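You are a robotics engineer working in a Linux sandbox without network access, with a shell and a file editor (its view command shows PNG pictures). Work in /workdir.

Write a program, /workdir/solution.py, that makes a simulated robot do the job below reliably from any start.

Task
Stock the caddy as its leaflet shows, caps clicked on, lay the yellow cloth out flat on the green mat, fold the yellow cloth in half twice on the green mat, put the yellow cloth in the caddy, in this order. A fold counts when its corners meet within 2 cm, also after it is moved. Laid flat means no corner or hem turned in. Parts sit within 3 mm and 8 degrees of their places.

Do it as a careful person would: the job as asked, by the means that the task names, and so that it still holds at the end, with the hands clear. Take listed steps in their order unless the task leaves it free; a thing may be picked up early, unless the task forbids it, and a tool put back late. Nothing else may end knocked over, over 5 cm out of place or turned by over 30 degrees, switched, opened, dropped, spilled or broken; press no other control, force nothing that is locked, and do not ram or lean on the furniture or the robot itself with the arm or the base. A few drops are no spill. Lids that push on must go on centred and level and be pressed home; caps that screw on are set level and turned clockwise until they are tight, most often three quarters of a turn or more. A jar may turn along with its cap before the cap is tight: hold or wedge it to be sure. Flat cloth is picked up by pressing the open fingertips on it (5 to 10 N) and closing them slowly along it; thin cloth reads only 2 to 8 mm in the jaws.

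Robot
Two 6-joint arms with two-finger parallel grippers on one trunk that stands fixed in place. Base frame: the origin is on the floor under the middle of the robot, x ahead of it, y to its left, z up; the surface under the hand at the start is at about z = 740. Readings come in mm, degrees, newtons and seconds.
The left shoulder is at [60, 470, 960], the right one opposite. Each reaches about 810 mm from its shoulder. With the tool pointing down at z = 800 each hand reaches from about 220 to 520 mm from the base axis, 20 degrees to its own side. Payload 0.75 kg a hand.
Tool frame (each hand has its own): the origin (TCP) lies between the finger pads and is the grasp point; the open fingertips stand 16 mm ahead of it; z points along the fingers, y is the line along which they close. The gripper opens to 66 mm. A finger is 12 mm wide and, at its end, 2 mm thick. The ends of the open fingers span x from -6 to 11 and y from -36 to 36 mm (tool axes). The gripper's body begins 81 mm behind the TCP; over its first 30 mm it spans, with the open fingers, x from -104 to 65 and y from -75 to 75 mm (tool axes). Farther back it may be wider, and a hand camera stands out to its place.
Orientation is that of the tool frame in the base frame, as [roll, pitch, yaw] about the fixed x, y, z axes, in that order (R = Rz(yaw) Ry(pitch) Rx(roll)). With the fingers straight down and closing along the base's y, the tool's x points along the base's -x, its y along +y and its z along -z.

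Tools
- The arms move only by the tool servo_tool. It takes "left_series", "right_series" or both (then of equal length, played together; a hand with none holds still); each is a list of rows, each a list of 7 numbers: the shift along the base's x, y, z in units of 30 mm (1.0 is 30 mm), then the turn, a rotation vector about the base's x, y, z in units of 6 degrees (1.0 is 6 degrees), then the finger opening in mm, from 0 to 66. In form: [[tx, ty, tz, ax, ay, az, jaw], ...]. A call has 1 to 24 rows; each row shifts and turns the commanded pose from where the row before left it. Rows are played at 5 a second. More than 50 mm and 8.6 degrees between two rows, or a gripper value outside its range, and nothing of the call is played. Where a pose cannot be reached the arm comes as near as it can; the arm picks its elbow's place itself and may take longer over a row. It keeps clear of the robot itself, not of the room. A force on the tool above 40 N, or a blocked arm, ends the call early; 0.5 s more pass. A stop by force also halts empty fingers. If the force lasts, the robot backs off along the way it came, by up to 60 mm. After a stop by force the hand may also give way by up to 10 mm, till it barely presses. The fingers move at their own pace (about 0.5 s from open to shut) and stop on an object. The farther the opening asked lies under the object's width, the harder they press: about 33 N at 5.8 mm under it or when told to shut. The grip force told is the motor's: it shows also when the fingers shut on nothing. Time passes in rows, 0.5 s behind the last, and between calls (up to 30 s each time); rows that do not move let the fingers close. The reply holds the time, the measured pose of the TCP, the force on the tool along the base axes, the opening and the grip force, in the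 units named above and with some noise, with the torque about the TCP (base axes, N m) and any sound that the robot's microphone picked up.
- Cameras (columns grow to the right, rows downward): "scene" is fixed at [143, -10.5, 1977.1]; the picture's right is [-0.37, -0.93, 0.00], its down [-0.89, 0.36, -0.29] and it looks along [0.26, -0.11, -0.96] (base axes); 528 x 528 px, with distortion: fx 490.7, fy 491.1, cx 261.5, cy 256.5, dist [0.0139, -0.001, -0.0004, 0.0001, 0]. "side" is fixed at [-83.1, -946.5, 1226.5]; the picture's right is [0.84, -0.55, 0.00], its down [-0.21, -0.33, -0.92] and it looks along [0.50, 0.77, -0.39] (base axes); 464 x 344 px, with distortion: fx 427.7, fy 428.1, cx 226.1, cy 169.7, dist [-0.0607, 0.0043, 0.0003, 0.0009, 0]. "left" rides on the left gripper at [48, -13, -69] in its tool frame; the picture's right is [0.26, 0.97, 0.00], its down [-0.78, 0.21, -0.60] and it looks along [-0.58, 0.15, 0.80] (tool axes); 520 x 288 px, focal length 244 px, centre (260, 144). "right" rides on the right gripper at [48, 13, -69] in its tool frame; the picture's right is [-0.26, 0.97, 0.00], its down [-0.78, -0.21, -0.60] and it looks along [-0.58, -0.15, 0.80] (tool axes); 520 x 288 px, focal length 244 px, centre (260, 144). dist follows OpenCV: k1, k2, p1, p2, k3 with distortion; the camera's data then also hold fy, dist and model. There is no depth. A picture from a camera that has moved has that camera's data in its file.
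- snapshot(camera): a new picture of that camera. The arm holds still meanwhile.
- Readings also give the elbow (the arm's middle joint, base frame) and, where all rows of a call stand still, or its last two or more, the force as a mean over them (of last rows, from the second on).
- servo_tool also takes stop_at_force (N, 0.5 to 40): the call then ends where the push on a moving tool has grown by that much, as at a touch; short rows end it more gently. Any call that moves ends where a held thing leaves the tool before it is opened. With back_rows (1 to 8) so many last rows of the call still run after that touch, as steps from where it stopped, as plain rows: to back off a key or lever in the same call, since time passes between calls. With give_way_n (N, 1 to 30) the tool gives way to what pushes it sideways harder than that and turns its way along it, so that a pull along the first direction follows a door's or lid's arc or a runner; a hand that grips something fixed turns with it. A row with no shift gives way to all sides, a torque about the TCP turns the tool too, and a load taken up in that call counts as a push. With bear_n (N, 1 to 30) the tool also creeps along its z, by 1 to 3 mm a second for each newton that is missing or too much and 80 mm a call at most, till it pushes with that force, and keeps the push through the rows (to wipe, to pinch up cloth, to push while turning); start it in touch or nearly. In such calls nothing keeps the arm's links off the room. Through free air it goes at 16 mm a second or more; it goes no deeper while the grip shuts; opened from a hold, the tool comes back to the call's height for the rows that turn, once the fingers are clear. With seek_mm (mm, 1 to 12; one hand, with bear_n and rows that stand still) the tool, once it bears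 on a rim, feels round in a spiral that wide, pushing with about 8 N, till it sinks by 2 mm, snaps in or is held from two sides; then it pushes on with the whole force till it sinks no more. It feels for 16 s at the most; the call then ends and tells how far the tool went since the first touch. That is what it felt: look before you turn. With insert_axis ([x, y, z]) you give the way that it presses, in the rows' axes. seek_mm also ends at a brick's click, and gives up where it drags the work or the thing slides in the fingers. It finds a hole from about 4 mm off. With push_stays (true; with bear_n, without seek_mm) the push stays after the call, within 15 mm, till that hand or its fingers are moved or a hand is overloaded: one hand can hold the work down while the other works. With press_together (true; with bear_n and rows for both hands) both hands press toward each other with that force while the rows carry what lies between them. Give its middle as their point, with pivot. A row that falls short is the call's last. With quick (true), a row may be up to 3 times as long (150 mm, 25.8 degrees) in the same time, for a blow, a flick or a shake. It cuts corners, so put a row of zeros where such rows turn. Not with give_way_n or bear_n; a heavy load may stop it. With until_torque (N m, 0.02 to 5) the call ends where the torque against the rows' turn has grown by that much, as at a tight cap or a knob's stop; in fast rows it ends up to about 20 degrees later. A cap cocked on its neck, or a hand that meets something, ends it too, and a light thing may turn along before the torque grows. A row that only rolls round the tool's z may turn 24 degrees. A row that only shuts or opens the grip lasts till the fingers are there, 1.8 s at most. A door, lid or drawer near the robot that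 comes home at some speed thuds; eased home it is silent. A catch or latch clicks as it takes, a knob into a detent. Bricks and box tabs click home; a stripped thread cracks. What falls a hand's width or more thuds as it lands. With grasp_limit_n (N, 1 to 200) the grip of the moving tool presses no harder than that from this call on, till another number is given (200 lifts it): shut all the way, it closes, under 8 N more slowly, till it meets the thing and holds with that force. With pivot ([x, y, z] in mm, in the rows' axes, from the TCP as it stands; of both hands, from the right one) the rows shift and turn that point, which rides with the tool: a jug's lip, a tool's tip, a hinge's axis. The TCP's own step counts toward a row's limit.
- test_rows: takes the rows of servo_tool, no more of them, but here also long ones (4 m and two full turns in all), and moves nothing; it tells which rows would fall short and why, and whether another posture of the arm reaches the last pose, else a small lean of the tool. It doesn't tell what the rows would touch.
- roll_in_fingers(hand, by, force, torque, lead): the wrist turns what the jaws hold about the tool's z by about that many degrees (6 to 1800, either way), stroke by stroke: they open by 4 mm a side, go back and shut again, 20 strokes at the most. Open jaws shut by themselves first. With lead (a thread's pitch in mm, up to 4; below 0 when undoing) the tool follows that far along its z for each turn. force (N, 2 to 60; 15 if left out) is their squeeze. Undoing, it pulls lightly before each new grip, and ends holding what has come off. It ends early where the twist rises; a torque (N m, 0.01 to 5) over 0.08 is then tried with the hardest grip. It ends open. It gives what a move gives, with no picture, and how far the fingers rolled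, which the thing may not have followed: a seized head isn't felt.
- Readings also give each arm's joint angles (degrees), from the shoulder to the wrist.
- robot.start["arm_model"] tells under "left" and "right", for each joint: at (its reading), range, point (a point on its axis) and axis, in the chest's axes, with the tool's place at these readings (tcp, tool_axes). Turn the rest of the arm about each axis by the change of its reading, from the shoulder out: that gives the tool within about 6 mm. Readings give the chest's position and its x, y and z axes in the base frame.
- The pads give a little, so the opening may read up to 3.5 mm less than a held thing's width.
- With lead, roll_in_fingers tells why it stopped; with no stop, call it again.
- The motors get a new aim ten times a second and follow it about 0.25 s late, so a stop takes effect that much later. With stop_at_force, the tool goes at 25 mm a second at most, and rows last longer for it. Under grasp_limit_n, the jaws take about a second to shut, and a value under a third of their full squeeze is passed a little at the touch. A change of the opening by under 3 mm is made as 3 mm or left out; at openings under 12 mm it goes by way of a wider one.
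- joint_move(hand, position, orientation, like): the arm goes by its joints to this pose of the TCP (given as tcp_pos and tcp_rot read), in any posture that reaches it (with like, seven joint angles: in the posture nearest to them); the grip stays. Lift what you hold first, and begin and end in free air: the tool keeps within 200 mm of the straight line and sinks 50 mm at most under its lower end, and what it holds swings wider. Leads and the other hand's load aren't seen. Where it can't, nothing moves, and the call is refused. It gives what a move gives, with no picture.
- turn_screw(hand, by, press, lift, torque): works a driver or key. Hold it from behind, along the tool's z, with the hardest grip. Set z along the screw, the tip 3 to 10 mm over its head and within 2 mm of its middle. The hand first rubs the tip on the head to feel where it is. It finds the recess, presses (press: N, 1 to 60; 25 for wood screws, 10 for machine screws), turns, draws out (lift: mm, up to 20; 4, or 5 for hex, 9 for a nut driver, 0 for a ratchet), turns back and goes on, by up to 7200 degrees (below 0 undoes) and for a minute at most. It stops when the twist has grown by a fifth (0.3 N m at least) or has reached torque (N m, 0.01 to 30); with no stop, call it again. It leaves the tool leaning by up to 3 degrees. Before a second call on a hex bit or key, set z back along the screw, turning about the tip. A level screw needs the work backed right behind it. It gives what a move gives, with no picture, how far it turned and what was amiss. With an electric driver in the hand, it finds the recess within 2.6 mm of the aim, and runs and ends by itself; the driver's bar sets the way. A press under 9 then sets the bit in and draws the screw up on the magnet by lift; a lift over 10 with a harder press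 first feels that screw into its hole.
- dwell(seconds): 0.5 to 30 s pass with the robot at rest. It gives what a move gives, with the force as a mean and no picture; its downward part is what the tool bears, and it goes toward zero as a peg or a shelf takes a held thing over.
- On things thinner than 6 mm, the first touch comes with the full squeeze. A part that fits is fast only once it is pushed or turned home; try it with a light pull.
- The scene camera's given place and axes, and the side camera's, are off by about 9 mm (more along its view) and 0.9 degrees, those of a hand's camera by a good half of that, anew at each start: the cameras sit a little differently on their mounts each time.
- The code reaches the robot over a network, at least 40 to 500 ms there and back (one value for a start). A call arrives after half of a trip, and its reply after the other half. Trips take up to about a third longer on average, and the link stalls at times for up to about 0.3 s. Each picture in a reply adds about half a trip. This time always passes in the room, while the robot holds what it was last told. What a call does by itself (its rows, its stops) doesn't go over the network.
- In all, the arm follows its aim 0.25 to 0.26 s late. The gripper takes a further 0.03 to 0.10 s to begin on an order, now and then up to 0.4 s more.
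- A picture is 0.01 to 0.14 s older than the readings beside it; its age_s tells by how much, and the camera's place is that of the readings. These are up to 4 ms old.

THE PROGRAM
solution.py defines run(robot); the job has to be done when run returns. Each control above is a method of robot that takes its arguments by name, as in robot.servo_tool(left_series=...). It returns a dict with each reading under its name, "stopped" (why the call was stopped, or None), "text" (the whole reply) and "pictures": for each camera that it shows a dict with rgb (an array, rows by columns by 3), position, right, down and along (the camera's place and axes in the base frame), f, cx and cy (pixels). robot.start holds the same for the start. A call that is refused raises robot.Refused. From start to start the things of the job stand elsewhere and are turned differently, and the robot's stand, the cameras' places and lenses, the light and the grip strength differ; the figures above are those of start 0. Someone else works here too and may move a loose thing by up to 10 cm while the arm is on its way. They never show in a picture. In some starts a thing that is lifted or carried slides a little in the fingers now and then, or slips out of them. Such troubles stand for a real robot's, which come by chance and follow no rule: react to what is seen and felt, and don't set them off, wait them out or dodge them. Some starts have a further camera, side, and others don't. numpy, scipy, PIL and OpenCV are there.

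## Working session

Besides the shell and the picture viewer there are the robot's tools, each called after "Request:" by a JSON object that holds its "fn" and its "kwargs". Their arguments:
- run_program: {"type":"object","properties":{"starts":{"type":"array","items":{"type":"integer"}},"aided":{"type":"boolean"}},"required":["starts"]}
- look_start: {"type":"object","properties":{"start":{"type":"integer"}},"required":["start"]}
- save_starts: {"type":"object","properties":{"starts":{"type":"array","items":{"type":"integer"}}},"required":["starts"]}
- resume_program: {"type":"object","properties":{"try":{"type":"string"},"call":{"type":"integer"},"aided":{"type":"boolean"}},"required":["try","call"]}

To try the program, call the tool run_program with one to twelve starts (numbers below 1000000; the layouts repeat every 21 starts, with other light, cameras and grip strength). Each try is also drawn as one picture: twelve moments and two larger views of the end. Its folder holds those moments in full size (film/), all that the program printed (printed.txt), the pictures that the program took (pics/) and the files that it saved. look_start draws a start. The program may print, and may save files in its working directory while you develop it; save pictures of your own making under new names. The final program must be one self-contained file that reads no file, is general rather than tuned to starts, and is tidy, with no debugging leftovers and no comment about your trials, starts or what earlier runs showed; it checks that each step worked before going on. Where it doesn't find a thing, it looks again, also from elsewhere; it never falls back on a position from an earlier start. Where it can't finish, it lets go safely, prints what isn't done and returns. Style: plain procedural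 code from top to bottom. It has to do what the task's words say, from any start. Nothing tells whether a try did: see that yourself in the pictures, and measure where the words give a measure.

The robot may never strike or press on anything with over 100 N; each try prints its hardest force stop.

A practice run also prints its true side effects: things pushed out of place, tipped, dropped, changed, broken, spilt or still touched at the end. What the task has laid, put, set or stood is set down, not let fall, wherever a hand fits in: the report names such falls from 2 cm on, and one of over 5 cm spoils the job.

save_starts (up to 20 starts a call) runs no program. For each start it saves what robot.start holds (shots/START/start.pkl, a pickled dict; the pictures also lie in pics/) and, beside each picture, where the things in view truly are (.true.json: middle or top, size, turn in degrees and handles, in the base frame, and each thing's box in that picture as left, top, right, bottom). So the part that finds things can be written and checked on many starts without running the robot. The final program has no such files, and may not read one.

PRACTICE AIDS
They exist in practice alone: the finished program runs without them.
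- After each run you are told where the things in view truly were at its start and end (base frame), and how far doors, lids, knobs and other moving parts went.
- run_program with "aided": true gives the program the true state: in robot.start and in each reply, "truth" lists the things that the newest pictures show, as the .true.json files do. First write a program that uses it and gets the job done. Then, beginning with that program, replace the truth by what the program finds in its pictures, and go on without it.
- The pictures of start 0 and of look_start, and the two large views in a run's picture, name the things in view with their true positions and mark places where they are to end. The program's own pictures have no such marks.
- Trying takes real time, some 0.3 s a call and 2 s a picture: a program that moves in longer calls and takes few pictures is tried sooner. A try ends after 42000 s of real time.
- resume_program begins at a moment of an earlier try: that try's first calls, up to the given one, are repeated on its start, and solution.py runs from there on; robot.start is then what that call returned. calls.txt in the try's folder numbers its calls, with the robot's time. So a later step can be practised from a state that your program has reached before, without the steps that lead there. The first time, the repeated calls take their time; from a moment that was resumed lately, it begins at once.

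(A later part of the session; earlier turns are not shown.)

```bash
cd /workdir && cat src/cloth.py src/main.py
```

```text
# ---------------------------------------------------------------- seeing the cloth

SIDE = 294.0
CELL = 1.5
HEAPED, FLAT = (2, 12, 24, 36), (2,)  # the heights at which the cloth is looked for


def learn_scene():
    """Puts the scene camera right on the caddy, and finds the mat's front edge with it."""
    raw = overview()
    fits = [fitted_to_caddy(view, (6, 4, 2.5)) for view in aimed_at_caddy(raw, 2.5, 3)]
    view = max(fits, key=lambda fit: len(fit[1][0]))[0]
    S["model"]["scene"] = np.r_[turn_vector(raw["R"].T @ view["R"]), raw["R"].T @ (view["t"] - raw["t"])]
    learn_colour_cast("scene", [view])
    xs, ys = S["caddy"][0] + np.arange(-330, -140), S["caddy"][1] + np.arange(-100, 400, 20)
    places = np.dstack([*np.meshgrid(xs, ys), np.full((len(ys), len(xs)), TABLE)])
    mat = ndimage.minimum_filter1d(sample(mat_colour(view), project(view, places)) > 0.5, 9)
    S["front"] = np.percentile([xs[row.argmax()] - 4 for row in mat if row.any()], 30)
    dbg("scene", S["model"]["scene"], [len(f[1][0]) for f in fits], S["front"], S["caddy"])


def on_mat(depth, aside):
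    """The place on the mat so far behind its front edge and so far left of the caddy's middle."""
    return np.array([S["front"] + depth, S["caddy"][1] + aside, TABLE])


def over_mat(places):
    return (np.abs(places - on_mat(300, 240))[..., :2] < (300, 430)).all(-1)


def largest_patch(cells):
    labels = ndimage.label(cells)[0]
    return labels == 1 + np.argmax(np.bincount(labels.ravel(), minlength=2)[1:])


def cloth_chart(views, middle, heights, reach=330):
    """The table seen from above round a place: which cells hold the cloth, and where the first cell lies.

    A cell holds it if, at one of the heights, no view shows the mat there and one shows cloth; two must higher up.
    So does a cell that is hidden from view and has cloth round it."""
    steps = np.arange(-reach, reach, CELL)
    places = np.dstack([*np.meshgrid(middle[0] + steps, middle[1] + steps), np.full((len(steps),) * 2, TABLE)])
    maps = [np.dstack([(1 + colour_map(view, colour)) * view["free"] for colour in ("cloth", "mat")]).astype(np.float32)
            for view in views]
    cloth = 0
    for height in heights:
        seen = np.sort([cv2.remap(both, project(view, places + height * UP).astype(np.float32), None, cv2.INTER_LINEAR) - 1
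                        for view, both in zip(views, maps)], 0)[-2:]
        agreed = seen[-1 if height == heights[0] else 0, ..., 0]
        cloth = np.maximum(cloth, np.minimum(agreed, 1 - seen[-1, ..., 1]))
    cells = largest_patch(ndimage.binary_closing((cloth > 0.35) & over_mat(places), iterations=2))
    if cells.any() and len(heights) == 1:
        hull = cv2.fillConvexPoly(np.zeros(cells.shape, np.uint8), cv2.convexHull(np.argwhere(cells.T).astype(np.int32)), 1)
        cells = largest_patch(cells | (hull > 0) & (seen[0, ..., 0] < 0) & (seen[-1].max(-1) < 0.35))
    return ndimage.binary_fill_holes(cells), places[0, 0]


def off_caddy(places):
    """How far places lie outside the caddy, seen from above."""
    return (np.abs(to_caddy(places)) - CADDY_HIGH)[..., :2].max(-1)


def depth_map(chart):
    """A function that tells how far points lie inside that part of the cloth's outline which is clear of the caddy."""
    depth = CELL * (ndimage.distance_transform_edt(chart[0]) - ndimage.distance_transform_edt(~chart[0]))
    return lambda points: np.minimum(sample(depth, (points - chart[1])[..., :2] / CELL, -99.0), off_caddy(points) - 12)


def area_of(chart):
    """The cloth's outline as a share of its whole area."""
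    return chart[0].sum() * (CELL / SIDE)**2


def middle_of(chart):
    return chart[1] + CELL * at(ndimage.center_of_mass(chart[0])[::-1], 0)


def outline_of(chart):
    """Points 2 mm apart round the cloth, anticlockwise."""
    contour = max(cv2.findContours(chart[0].astype(np.uint8), cv2.RETR_EXTERNAL, cv2.CHAIN_APPROX_NONE)[0], key=len)
    smoothed = ndimage.gaussian_filter1d(contour[::-1, 0] + 0.0, 1, axis=0, mode="wrap")
    points = chart[1] + CELL * np.c_[smoothed, np.zeros(len(contour))]
    way = np.r_[0, np.cumsum(np.linalg.norm(np.diff(points, axis=0), axis=1))]
    return np.column_stack([np.interp(np.arange(0, way[-1], 2), way, column) for column in points.T])


def tips_of(outline):
    """The outline's points that stick out: index, and how unlike a clean corner each is."""
    def arms(reach):
        return [(np.roll(outline, k, 0) - outline) / np.linalg.norm(np.roll(outline, k, 0) - outline, axis=1)[:, None]
                for k in (-reach, reach)]

    angles = [np.degrees(np.arctan2(np.cross(a, b)[:, 2], (a * b).sum(1))) % 360 for a, b in map(arms, (7, 14, 26))]
    sharpness = (angles[0] + angles[1]) / 2
    found = np.flatnonzero((sharpness == ndimage.minimum_filter1d(sharpness, 25, mode="wrap")) & (sharpness < 166))
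    return [(i, np.mean([max(angle[i] - 97, 0.6 * (87 - angle[i]), 0) for angle in angles])) for i in found]


def rectangle_of(outline):
    """The corners, anticlockwise, of the four straight sides that fit an outline, and how far each lies off it."""
    corners = np.c_[cv2.boxPoints(cv2.minAreaRect(outline[:, :2].astype(np.float32))), np.full(4, TABLE)]
    corners = corners[np.argsort([heading(corner - corners.mean(0)) for corner in corners])]
    for width in (25, 8):
        lines = []
        for a, b in zip(corners, np.roll(corners, -1, 0)):
            share, off = (outline - a) @ (b - a) / np.sum((b - a)**2), np.cross(unit(b - a), outline - a)[:, 2]
            near = (np.abs(share - 0.5) < 0.44) & (np.abs(off) < width)
            slope, start = np.polyfit(share[near], off[near], 1) if near.sum() > 15 else (0, 0)
            ends = [[*(end + by * np.cross(UP, unit(b - a)))[:2], 1] for end, by in ((a, start), (b, start + slope))]
            lines.append(np.cross(*ends))
        meets = np.cross(np.roll(lines, 1, 0), lines)
        corners = np.c_[meets[:, :2] / meets[:, 2:], np.full(4, TABLE)]
    rim = np.vstack([np.linspace(a, b, 60, endpoint=False) for a, b in zip(corners, np.roll(corners, -1, 0))])
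    gaps = np.linalg.norm(rim[:, None] - outline, axis=2)
    return corners, max(gaps.min(1).max(), gaps.min(0).max())


def sides_of(corners):
    return np.linalg.norm(np.roll(corners, -1, 0) - corners, axis=1)


def overlook(hand, middle):
    """The cost and pose for a hand's camera to have the whole cloth in view between the fingers, from its own side."""
    camera, options = camera_in_tool(hand), []
    for azimuth in range(26, 111, 14):
        for lean in range(-8, 21, 7):
            for distance in (400, 450, 500):
                R = tool_frame(-azimuth * LEFTWARD[hand], lean)
                aim = middle - R @ [30, 24 * LEFTWARD[hand], 0]
                pose = pose_with(camera["t"] + distance * camera["R"][:, 2], aim, R)
                options.append((strain(hand, pose) + abs(azimuth - 82) / 5 + abs(lean) / 3 + abs(distance - 480) / 12, pose))
    return min(options, key=lambda option: option[0])


def find_cloth():
    """Looks at the cloth with the scene camera and the hands' cameras. Returns the views and its middle."""
    views = [overview()]
    for search in (None, on_mat(200, 300), on_mat(170, 0), on_mat(200, 560)):
        if search is not None:
            hand = "left" if search[1] > S["caddy"][1] + 100 else "right"
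            swing({other: PARKED[other] for other in HANDS if other != hand})
            views = [look_from(hand, overlook(hand, search)[1]), look("scene")]
        chart = cloth_chart(views, on_mat(250, 270), (10,), 520)
        for last in (False, True):
            if area_of(chart) > 0.05:
                aimed = middle_of(chart)
                options = {hand: overlook(hand, aimed) for hand in HANDS}
                hands = [hand for hand in HANDS if options[hand][0] < 150]
                swing({hand: options[hand][1] if hand in hands else PARKED[hand] for hand in HANDS}, OPEN)
                views += [look(hand) for hand in hands]
                chart = cloth_chart(views, aimed, (10,))
                if area_of(chart) > 0.05 and (last or np.linalg.norm(middle_of(chart) - aimed) < 14):
                    return views, middle_of(chart)
    raise Stuck("the cloth is nowhere to be seen")


def shows_cloth(places):
    """The share of these places at which the scene camera sees the cloth."""
    view = look("scene")
    return sample(colour_map(view, "cloth"), project(view, places)).mean()


def has_moved(views, middle, hands):
    """True if these hands' cameras now see bare mat where the views showed the cloth."""
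    before = ndimage.binary_erosion(cloth_chart(views, middle, HEAPED)[0], iterations=7)
    now = cloth_chart(views + [look(hand) for hand in hands], middle, HEAPED)[0]
    dbg("lost", round((before & ~now).sum() * CELL**2))
    return (before & ~now).sum() * CELL**2 > 400


# ---------------------------------------------------------------- handling the cloth

FINGERTIP = np.array([5.0, 0, TIP])
PINCH_OPENING = 46.0
SHUT = 1.0  # the opening asked for on cloth: a harder squeeze would crease it
GRIPPER, SHUT_GRIPPER = (np.vstack(gripper_pieces(opening)) for opening in (PINCH_OPENING, 9))
LEVEL_HOLD = {hand: tool_frame(-87 * side, 6) for hand, side in LEFTWARD.items()}  # for an edge held from left to right


def tip_pose(place, azimuth, lean):
    """The pose that puts the lowest part of the fingers' ends at a place."""
    return pose_with(FINGERTIP + [np.clip(lean / 3, -5, 5), 0, 0], place, tool_frame(azimuth, lean))


def tip_of(hand):
    p, R = tool_pose(hand)
    return p + R @ FINGERTIP


def holds(hand):
    return SHUT + 0.6 < reading(hand, "gripper_width") < 25


def effort(hand, pose, gripper=GRIPPER):
    """How awkward a pose is for an arm, and how near the stocked caddy: 0 when easy, over 100 when out of the question."""
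    cost = strain(hand, pose) + 6 * max(0, joints_at(hand, pose)[1] - 63)
    return cost if cost > 100 else cost + 12 * max(0, 10 - clearance(gripper @ pose[1].T + pose[0]))


def stance(hand, places, azimuth, gripper=SHUT_GRIPPER):
    """How awkward it is to have the fingertips at these places with this azimuth, and the best lean for it."""
    return min((lean / 4 + max(effort(hand, tip_pose(place, azimuth, lean), gripper) for place in places), lean)
               for lean in range(0, 41, 5))


def peer_at(target, direction):
    """A close look at a place, as nearly along a direction as an arm can manage."""
    options = []
    for hand, azimuth, lean, distance in product(HANDS, range(-120, 1, 15), range(-35, 26, 10), (230, 290, 350)):
        camera, R = camera_in_tool(hand), tool_frame(azimuth, lean)
        pose = pose_with(camera["t"] + distance * camera["R"][:, 2], target, R)
        off_line = np.linalg.norm(R @ camera["R"][:, 2] - unit(direction))
        options.append((70 * off_line + distance / 8 + effort(hand, pose), hand, pose))
    _, hand, pose = min(options, key=lambda option: option[0])
    dbg("  peer", hand, round(_), pose[0].round(), (pose[1] @ camera_in_tool(hand)["R"][:, 2]).round(1))
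    swing({other: PARKED[other] for other in HANDS if other != hand})
    swing({hand: shifted(pose, 40 * UP)}, OPEN)
    go(hand, pose, rest=1)
    view = look(hand)
    lift_off([hand], 40)
    return view


def gap_between(*poses):
    """The least distance between two grippers at these poses."""
    return cdist(*[GRIPPER[::3] @ R.T + p for p, R in poses]).min()


def keep_apart(poses):
    return gap_between(*poses.values()) > 45


def hover(poses, opening):
    """Brings hands over these poses, one after the other if they would pass too near. True if they have got there."""
    goals = {hand: shifted(pose, 110 * UP) for hand, pose in poses.items()}
    if len(goals) == 2:
        lefts, rights = ([chain(hand, q)[2] for q in np.linspace(true_joints(hand), joints_at(hand, goals[hand]), 13)]
                         for hand in HANDS)
        gaps = np.array([[gap_between(left, right) for right in rights] for left in lefts])
        if gaps.diagonal().min() < 35:
            first = "left" if min(*gaps[:, 0], *gaps[-1]) > min(*gaps[0], *gaps[:, -1]) else "right"
            dbg("one by one", first)
            swing({first: goals[first]}, opening)
    return swing(goals, opening)


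def touch_down(poses, force):
    """Brings the fingertips down on the cloth and has them bear on it. False if something was in the way."""
    return all(follow({hand: [shifted(pose, height * UP)] for hand, pose in poses.items()}, step=26)
               for height in (28, 10, 1)) and press(poses, force)


def lift_off(hands, by=110):
    follow({hand: [shifted(tool_pose(hand), by * UP)] for hand in hands}, step=30)


def close_on_cloth(hands):
    """Closes the fingers slowly and gently. True if all these hands then hold something."""
    jaws = np.arange(SHUT, max(S["jaw"][hand] for hand in hands) - 3, 4)[::-1]
    send({hand: np.array([[*(-0.004 * UP), 0, 0, 0, jaw] for jaw in jaws]) for hand in hands}, grasp_limit_n=12)
    still(hands, [SHUT] * 2)
    dbg("pinch", [(h, tip_of(h), reading(h, "gripper_width")) for h in hands])
    return all(holds(hand) for hand in hands)


def pinch(poses, force=7):
    """Presses the open fingertips on the cloth at these poses and closes them along it. True if all hold it."""
    return touch_down(poses, force) and close_on_cloth(poses)


def shift_with_fingers(hand, shift, jaws, **options):
    """Shifts the tool evenly, keeping its push, while the fingers go through these openings."""
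    pose, q = tool_pose(hand), true_joints(hand)
    shares = np.linspace(0, 1, len(jaws) + 1)[1:]
    rows = rows_for(hand, [joints_at(hand, shifted(pose, share * shift), q) for share in shares], S["push"][hand])
    rows[:, 6], S["jaw"][hand] = jaws, jaws[-1]
    send({hand: rows}, **options)


def let_go(hands, opening=34, rise=110):
    """Opens the fingers and draws them back along their own line."""
    still(hands, np.linspace(12, opening, 4))
    follow({hand: [shifted(tool_pose(hand), -25 * tool_pose(hand)[1][:, 2])] for hand in hands}, step=14)
    lift_off(hands, rise)


def slide(strokes, force=6):
    """Presses shut fingertips on the cloth and draws it along. A stroke is a list of places for a hand."""
    starts = {}
    for hand, stroke in strokes.items():
        (cost, lean), azimuth = min((stance(hand, stroke, radial(hand, stroke[0]) + by), radial(hand, stroke[0]) + by)
                                    for by in (0, 25, -25, 50, -50))
        if cost < 150:
            starts[hand] = tip_pose(stroke[0], azimuth, lean)
    if starts and hover(starts, 0):
        if touch_down(starts, force):
            follow({hand: [shifted(tool_pose(hand), place - strokes[hand][0]) for place in strokes[hand][1:]]
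                    for hand in starts}, step=8, push=-force * UP)
            dbg("slid", [(h, tip_of(h) - strokes[h][-1]) for h in starts])
        lift_off(starts)


def held_line():
    """The middle of the line between both hands' fingertips, the yaw square to it, and half its length."""
    left, right = tip_of("left"), tip_of("right")
    return (left + right) / 2, wrap(heading(left - right) - 90), np.linalg.norm(left - right) / 2


def stretch():
    """Draws the hands apart until the cloth between them holds them back."""
    for step in range(16):
        _, yaw, before = held_line()
        done = follow({hand: [shifted(tool_pose(hand), 7 * side * towards(yaw + 90))] for hand, side in LEFTWARD.items()})
        half = held_line()[2]
        if not done or step and half - before < 4.5 or half > 0.62 * SIDE:
            break
    dbg("stretched", step, round(2 * half))


def carried(hand, place, R):
    """A pose with the fingertips at a place, tipped away from the shoulder as far as the arm's reach asks."""
    across = np.cross(towards(radial(hand, place)), UP)
    for by in range(0, 60, 2):
        pose = pose_with(FINGERTIP, place, turn(by * across) @ R)
        if wrist_span(hand, pose) < 578:
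            break
    return pose


def line_poses(middle, yaw, half, frames=LEVEL_HOLD):
    """Poses for both hands at the ends of a line (middle, yaw square to it, half length), tipped clear of each other."""
    for by in range(0, 46, 3):
        poses = {hand: carried(hand, middle + side * half * towards(yaw + 90), turn(-side * by * towards(yaw)) @ frames[hand])
                 for hand, side in LEFTWARD.items()}
        if keep_apart(poses):
            break
    return poses


def carry(stations, step=28):
    """Leads both hands through stations, each of which has a pose for either."""
    return follow({hand: [station[hand] for station in stations] for hand in HANDS}, step=step)


def trail(end, direction, length, tilt=0, run_up=0):
    """The way, with the fingers' tilt, that lays down what hangs so far from the fingertips and ends at a place.

    Over the run-up only the hem touches and is drawn along."""
    return [(end - back * direction + height * UP, share * tilt) for back, height, share in (
        (1.1 * length + run_up, length + 25, 0), (1.08 * length + run_up, length, 0), (0.88 * length, 0.82 * length, 0.3),
        (0.45 * length, 0.34 * length + 8, 0.8), (0.18 * length, 0.1 * length + 16, 1), (0, 20, 1))]


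def set_down(hands):
    """Lowers whatever these hands hold of the cloth onto the mat, and lets go."""
    height = min(tip_of(hand)[2] for hand in hands) - TABLE
    if height > 35 and len(hands) == 2:
        for drop in np.linspace(height - 35, 0, 8):
            poses = {hand: shifted(tool_pose(hand), -drop * UP) for hand in hands}
            if min(clearance(GRIPPER @ R.T + p) for p, R in poses.values()) > 10:
                break
        carry([poses])
    elif height > 35 and holds(*hands):
        hand, = hands
        goal = on_mat(150, 280 + 70 * LEFTWARD[hand])
        frame = tool_frame(radial(hand, goal), 0)
        go(hand, *[carried(hand, goal + z * UP, frame) for z in (max(height, 150), 35)], step=28)
    let_go(hands)
    swing({hand: PARKED[hand] for hand in hands}, OPEN)

# ---------------------------------------------------------------- the job

def prepare():
    """Finds the caddy, calibrates both arms and the scene camera on it, and finds the parts."""
    S["aside"] = plan_aside(look("scene")["t"])
    for unsure, needed in ((135, 3), (210, 3), (330, 2)):
        first_sight(overview(), (520.0, -150.0, 0.0), 330)
        views = []
        for hand in ("right", "left"):
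            seen, fitting = calibrate(hand, unsure * (hand == "right"))
            if fitting < needed:
                break
            views += seen + survey(hand)
            swing({hand: PARKED[hand]})
        else:
            S["leaflet"] = S["caddy"][0] + 158
            learn_scene()
            return note_parts(views)
    raise Stuck("the caddy was not found")


def draw_back():
    """Sets down whatever a hand still holds, and takes both hands clear."""
    for hand in HANDS:
        if reading(hand, "grasp_force") > 3 and reading(hand, "gripper_width") > SHUT + 0.6:
            p, R = tool_pose(hand)
            go(hand, (at(p, TABLE + 25), R), step=10, stop_at_force=10)
            still([hand], [min(reading(hand, "gripper_width") + 20, OPEN)])
        rise(hand, 930)
    swing(PARKED, OPEN)


def run(robot):
    begin(robot)
    try:
        prepare()
        for name in PROFILES:
            stock(name)
        rise("right", 930)
        stow_cloth()
        astray = parts_out_of_place()
        print(f"Not done: {', '.join(astray)} no longer in place." if astray
              else "The caddy is stocked, and the cloth lies folded in it.")
    except (Stuck, ValueError) as problem:
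        left_over = [name for name in PROFILES if name not in S["seated"]] + ["cloth"]
        print(f"Not finished: {problem}. Not done: {', '.join(left_over)}.")
    try:
        draw_back()
    except Stuck as problem:
        print(f"The hands could not be drawn back: {problem}.")
```

```bash
cd /workdir && cat exp/g1.py exp/h2.py exp/g3.py b.sh; cat t117.py; cat t118.py
```

```text
NAMES=dict(bottle='blue spray bottle',tube='swab tube',brush='yellow dusting brush',puffer='red air puffer',cap='orange spray cap',lid='green swab lid')
KNOWN={}
def remember():
    for t in LOG.truth or []: KNOWN[t['name']]=t
def true_off(name):
    t,c=true(NAMES[name]),true('white cleaning')
    if t and c: return (np.array(t['centre'])-c['centre'])[:2]-HOLES[CLOSES.get(name,name)],t['centre'][2]-height_of(name)/2-740-SEAT_HEIGHT[name],t.get('tilt')
def W(p):
    return from_caddy(np.array(p,float)-at(KNOWN['c0'],TABLE),KNOWN.get('caddy0'))
def report(tag):
    remember(); c=KNOWN.get('yellow cloth')
    if c and 'c0' in KNOWN: dbg(tag,W(c['own_corners']).round().astype(int).tolist(),c['lies_open'],c['top_z'],[reading(h,'gripper_width') for h in HANDS])
    else: dbg(tag,[[0,0,740]],0,740)
def shots():
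    look('scene')
    try: look('side')
    except Stuck: pass
def setup(robot):
    begin(robot); remember(); prepare(); remember()
    if 'white cleaning caddy' in KNOWN: KNOWN['c0']=KNOWN['white cleaning caddy']['centre'][:2]; KNOWN['caddy0']=S['caddy'].copy()
def clear_parts():
    for n,full in NAMES.items():
        if full in KNOWN and KNOWN[full]['centre'][1]>KNOWN['c0'][1]+60:
            f=at(W(KNOWN[full]['centre']),TABLE); az=radial('right',f)
            lean=next(l for l in range(0,50,5) if strain('right',shifted(grip_pose(n,f,az,l),110*UP))<100)
            g=grip_pose(n,f,az,lean); rise('right',900); swing({'right':(at(g[0],900),g[1])},OPEN); descend('right',g,(30,0)); still(['right'],[0]); rise('right',930)
            swing({'right':(np.array([480,S['caddy'][1]-230,900.]),tool_frame(0,0))}); still(['right'],[OPEN])
    rise('right',930); swing(PARKED,OPEN)
def cornerat(c,az): return max(c,key=lambda k:k@towards(az))
def closeups(seen,low=True):
    c=cornerat(seen[0],45)
    if low: peer_at(c-20*towards(45),[-1,-1,-0.8]); report('LOW')
    peer_at(c-25*towards(45),[-0.8,-1,-1.8]); report('TOP')
def run(robot):
    setup(robot); clear_parts(); S['seated'] = list(PROFILES); S['feet']={}
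    S.update(until=620, leeway=12)
    try:
        while True:
            if not again_until(fold_first, spread_cloth(), spread_cloth): continue
            seen=see_folded(1)
            if not seen: continue
            peer_at(cornerat(seen[0],45)-15*towards(45),[-1,-1,-0.8]); report('LOW1L')
            peer_at(cornerat(seen[0],-45)-15*towards(-45),[-0.7,1,-0.7]); report('LOW1R')
            if again_until(fold_second, seen, lambda: see_folded(1)): break
        S['leeway']=99; seen=see_folded(2); closeups(seen)
        again_until(put_in_caddy, seen, lambda: see_folded(2))
        seen=see_folded(2); closeups(seen,False)
        c=cornerat(seen[0],45)
        for k in range(2):
            a=c+np.array([-35,-55,8.]); stroke=[a,a+np.array([3,15,0.])]
            swing(PARKED,OPEN); slide({'right':stroke},4); swing(PARKED,OPEN); shots(); report('STROKE')
        closeups(seen,False)
    except Stuck as e: print(e)
    swing(PARKED, OPEN); shots(); report('END')
def run(robot):
    setup(robot)
    S.update(until=1450)
    for name in PROFILES:
        try: stock(name)
        except Stuck as e: print(e)
        dbg("DONE", name, true_off(name))
    rise("right", 930); print('stocked',S['seated'])
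    try: stow_cloth(); print('stowed')
    except Stuck as e: print(e)
    draw_back(); shots(); report('END')
#!/bin/sh
# b.sh exp/x.py : library + experiment -> solution.py
cd /workdir; L=""; for m in kin cam motion calib survey parts stock cloth fold main; do [ -f src/$m.py ] && L="$L src/$m.py"; done
python3 build.py $L "$@"
python3 lint.py
import re,glob,ast,numpy as np,os
np.set_printoptions(precision=0,suppress=True,linewidth=200)
rows=[]
for f in sorted(glob.glob('runs/05[0-9]*/dbg.txt')+glob.glob('runs/06*/dbg.txt')):
    run=f.split('/')[1]; src=open(os.path.dirname(f)+'/solution.py').read(); lead=re.search(r'goal = far - ([\d.]+) \* along',src)
    ev=[]; L=open(f).read().split('\n')
    for i,l in enumerate(L):
        m=re.match(r'\[\d+ \d+s\] (see \d+|FOLD1|FOLD2|open|over|laid|pinched) (\[\[.*?\]\])',l)
        if m:
            c=np.array(ast.literal_eval(m[2]),float)
            meas=re.search(r'flaw ([\d.]+) .*?(\[\[.*?\]\])',L[i+1]) if m[1].startswith('FOLD') else None
            if len(c)==4: ev.append((m[1][:5],c,(float(meas[1]),np.array(ast.literal_eval(meas[2]))) if meas else None))
    for i,e in enumerate(ev):
        if e[0]=='FOLD2' and ev[i-1][0]=='open':
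            j=max(k for k in range(i) if ev[k][0]=='FOLD1'); s=[k for k in range(j) if ev[k][0].startswith('see')]
            if not s: continue
            fl=ev[s[-1]][1]; order=[int(np.argmax(fl[:,:2]@d)) for d in ((-1,1),(1,1),(1,-1),(-1,-1))]
            nxt=ev[i+2][1][order] if i+2<len(ev) and ev[i+1][0]=='laid' and ev[i+2][0]=='FOLD2' else None
            rows.append((run,lead and lead[1],fl[order],ev[j][1][order],e[1][order],nxt,ev[j][2],e[2]))
def sp(c,k): return np.linalg.norm(c[:,None,:k]-c[None,:,:k],axis=2).max()
if __name__=='__main__':
  for run,lead,fl,f1,f2,cd,m1,m2 in rows:
    ov=(m2[1][np.argmax(m2[1]@[1,1])]-m1[1][np.argmax(m1[1]@[1,1])])[1] if m1 and m2 else np.nan
    print(run[:3],run[9:].ljust(3),lead,'zflat',fl[:,2]-741,'| mat dy',f2[1:,1]-f2[0,1],'dx',f2[1:,0]-f2[0,0],'z',f2[1:,2]-f2[0,2],'2D %.0f 3D %.0f'%(sp(f2,2),sp(f2,3)),'meas %.0f flaw %.0f'%(ov,m2[0] if m2 else 0),
      *(('| caddy dy',cd[1:,1]-cd[0,1],'z',cd[1:,2]-cd[0,2],'2D %.0f 3D %.0f'%(sp(cd,2),sp(cd,3))) if cd is not None else ()))
from t117 import *
np.set_printoptions(precision=1,suppress=True,linewidth=200)
A=[]
for run,lead,fl,f1,f2,cd,m1,m2 in rows:
    if cd is None or sp(cd,3)>26 or sp(f2,3)>31: continue
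    l=f1[1]-f1[0]; r=f1[2]-f1[3]
    print(run[:3],run[9:].ljust(3),lead,'FL-NL',l,'FR-NR',r,'| mat L3-L4',f2[2]-f2[3],'caddy',cd[2]-cd[3], 'L3-L2 mat',f2[2]-f2[1])
    A.append(np.r_[l,r,f2[2]-f2[3],cd[2]-cd[3],f2[2]-f2[1],cd[3]-cd[0],cd[3]-cd[1]])
A=np.array(A); print('mean',A.mean(0).reshape(-1,3)); print('sd',A.std(0).reshape(-1,3))
print('corr FR-NR y with diff',np.corrcoef(A[:,4],A[:,7])[0,1],np.polyfit(A[:,4],A[:,7],1))
```

```bash
cd /workdir && cat src/motion.py; ls runs | tail -60
```

```text
# ---------------------------------------------------------------- moving the arms

PLAY = np.array([0.05, 0.55, 0.45, 0.15, 0.15, 0.0])  # how far each joint trails its command through friction
STIFFNESS = np.array([5.0, 5, 4, 2.5, 2, 2.5])  # N m for each degree that a joint is held back


class Stuck(Exception):
    """The step at hand cannot be carried on."""


def call(tool, **arguments):
    try:
        reply = getattr(S["robot"], tool)(**arguments)
    except S["robot"].Refused as refusal:
        raise Stuck(f"{tool} was refused: {refusal}")
    if "time" in reply:
        S["reading"] = reply
    return reply


def reading(hand, name):
    return S["reading"][f"{hand}_{name}"]


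def read_joints(hand):
    mirror = 1 if hand == "right" else -1
    return np.delete(reading(hand, "joint angles"), 2) * np.array([mirror, 1, 1, mirror, 1, mirror])


def tool_pose(hand):
    """Where the tool truly is: the readings with the calibration applied."""
    q, model = read_joints(hand), S["model"][hand]
    p, R = chain(hand, q + model[:6])[2]
    return p + model[6:9] + reading(hand, "tcp_pos") - chain(hand, q)[2][0], R


def true_joints(hand):
    return joints_at(hand, tool_pose(hand), read_joints(hand))


def joints_at(hand, pose, near=None):
    return joints_for(hand, (pose[0] - S["model"][hand][6:9], pose[1]), near)


def wrist_span(hand, pose):
    return np.linalg.norm(pose[0] - HAND_LENGTH * pose[1][:, 2] - SHOULDER[hand] - S["model"][hand][6:9])


def reachable(hand, pose):
    return within_limits(hand, joints_at(hand, pose))


def command_for(hand, q):
    """The pose to ask for so that the joints stand at q, against their friction and the push that is wanted."""
    axes, points, (tcp, _) = chain(hand, q)
    give = np.cross(axes, tcp - points) @ S["push"][hand] / 1000 / STIFFNESS
    return chain(hand, q - S["model"][hand][:6] + PLAY * S["play"][hand] + give)[2]


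def rows_for(hand, joints, push=None):
    """Rows that lead a hand from where it is through these joint angles, building up a push (N) on the way."""
    q, rows = true_joints(hand), []
    last = command_for(hand, q)
    pushes = np.linspace(S["push"][hand], np.zeros(3) if push is None else push, len(joints) + 1)[1:]
    for goal, S["push"][hand] in zip(joints, pushes):
        S["play"][hand] = np.clip(S["play"][hand] + (goal - q) / 0.15, -1, 1)
        q, pose = goal, command_for(hand, goal)
        rows.append(np.r_[(pose[0] - last[0]) / 30, turn_vector(pose[1] @ last[1].T) / 6, S["jaw"][hand]])
        last = pose
    return np.array(rows)


def send(rows, **options):
    """Plays rows for one hand or both. True if all of them ran."""
    count = len(next(iter(rows.values())))
    split = {hand: [] for hand in rows}
    for i in range(count):
        parts = max(int(max(np.linalg.norm(r[i, :3]) * 30 / 49, np.linalg.norm(r[i, 3:6]) * 6 / 8.4)) + 1
                    for r in rows.values())
        for hand, r in rows.items():
            split[hand] += [[float(v) for v in (*(r[i, :6] / parts), r[i, 6])]] * parts
    for first in range(0, len(next(iter(split.values()))), 24):
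        series = {hand + "_series": r[first:first + 24] for hand, r in split.items()}
        reply = call("servo_tool", **series, **options)
        S["sounds"] += " ".join(str(value) for key, value in reply.items() if "sound" in key or "heard" in key)
        if reply["stopped"] or any("out of reach" in key for key in reply):
            dbg("STOP", reply["stopped"], [(k, v) for k, v in reply.items() if "out of reach" in k])
            for hand in rows:
                S["play"][hand], S["push"][hand] = np.zeros(6), np.zeros(3)
            return False
    return True


def steps_between(a, b, step):
    turned = np.linalg.norm(turn_vector(b[1] @ a[1].T))
    return int(max(np.linalg.norm(b[0] - a[0]) / step, turned / min(7.0, step / 3))) + 1


def follow(paths, step=38.0, jaws=None, rest=0, push=None, **options):
    """Moves hands in straight lines through their lists of poses, in time with each other, then rests for some rows."""
    S["jaw"].update(jaws or {})
    last = {hand: tool_pose(hand) for hand in paths}
    joints = {hand: [true_joints(hand)] for hand in paths}
    for goals in zip(*paths.values()):
        goals = dict(zip(paths, goals))
        count = max(steps_between(last[hand], goals[hand], step) for hand in paths)
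        for hand in paths:
            for k in range(1, count + 1):
                joints[hand].append(joints_at(hand, blend(last[hand], goals[hand], k / count), joints[hand][-1]))
        last = goals
    return send({hand: rows_for(hand, q[1:] + q[-1:] * rest, push) for hand, q in joints.items()}, **options)


def go(hand, *poses, jaw=None, **options):
    return follow({hand: poses}, jaws=None if jaw is None else {hand: jaw}, **options)


def sweep(goals):
    """Moves hands by their joints, straight from where these stand to where they must. True if all rows ran."""
    ends = {hand: (true_joints(hand), joints_at(hand, pose)) for hand, pose in goals.items()}
    count = 1
    for hand, (a, b) in ends.items():
        way = [chain(hand, a + (b - a) * s)[2] for s in np.linspace(0, 1, 7)]
        count = max(count, int(6 * max(max(np.linalg.norm(v[0] - u[0]) / 44,
                                           np.linalg.norm(turn_vector(v[1] @ u[1].T)) / 7.8)
                                       for u, v in zip(way, way[1:]))) + 1)
    shares = np.arange(1, count + 1)[:, None] / count
    return send({hand: rows_for(hand, a + (b - a) * shares) for hand, (a, b) in ends.items()})


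def swing(goals, jaw=None):
    """Moves hands through free air by their joints, which also unwinds the wrists. True if they have got there."""
    def astray(hand):
        return np.abs(true_joints(hand) - joints_at(hand, goals[hand])).max()

    if jaw is not None:
        S["jaw"].update({hand: jaw for hand in goals})
    if goals and not sweep(goals):
        for hand in [*goals, *goals]:
            if astray(hand) > 4:
                sweep({hand: goals[hand]})
    for hand in goals:
        if astray(hand) > 25:
            q = joints_at(hand, goals[hand]) - S["model"][hand][:6]
            p, R = chain(hand, q)[2]
            mirror = 1 if hand == "right" else -1
            like = np.insert(q * np.array([mirror, 1, 1, mirror, 1, mirror]), 2, 0.0)
            try:
                call("joint_move", hand=hand, position=p.tolist(), like=like.tolist(),
                     orientation=Rotation.from_matrix(R).as_euler("xyz", degrees=True).tolist())
            except Stuck:
                return False
    return all(astray(hand) < 8 for hand in goals)


def press(hands, force):
    """Has hands that touch something bear straight down on it with this force, without sliding."""
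    return send({hand: rows_for(hand, [true_joints(hand)] * 3, -force * UP) for hand in hands})


def still(hands, jaws, **options):
    """Rows that only work the fingers, one for each opening in `jaws`."""
    for hand in hands:
        S["jaw"][hand] = jaws[-1]
    return send({hand: np.c_[np.zeros((len(jaws), 6)), jaws] for hand in hands}, **options)


def shifted(pose, by):
    return pose[0] + by, pose[1]


def pose_with(point, place, R):
    """The pose that brings a point given in the tool's frame to a place."""
    return place - R @ point, R

050_start6
050_start7
050_start9
051_start32
052_start32
053_start42
053_start43
053_start46
053_start47
053_start48
053_start49
053_start50
053_start54
053_start56
053_start57
053_start58
053_start61
054_start42
054_start64
054_start65
054_start66
054_start68
054_start69
054_start75
054_start78
054_start79
054_start80
054_start81
054_start83
055_start83
056_start83
057_start83
058_start3
059_start64
060_start64
061_start64
062_start101
062_start102
062_start84
062_start85
062_start87
062_start89
062_start92
062_start93
062_start95
062_start96
062_start97
062_start98
066_start103
066_start104
066_start105
066_start106
066_start107
066_start108
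066_start109
066_start110
066_start111
066_start112
066_start113
066_start114
```

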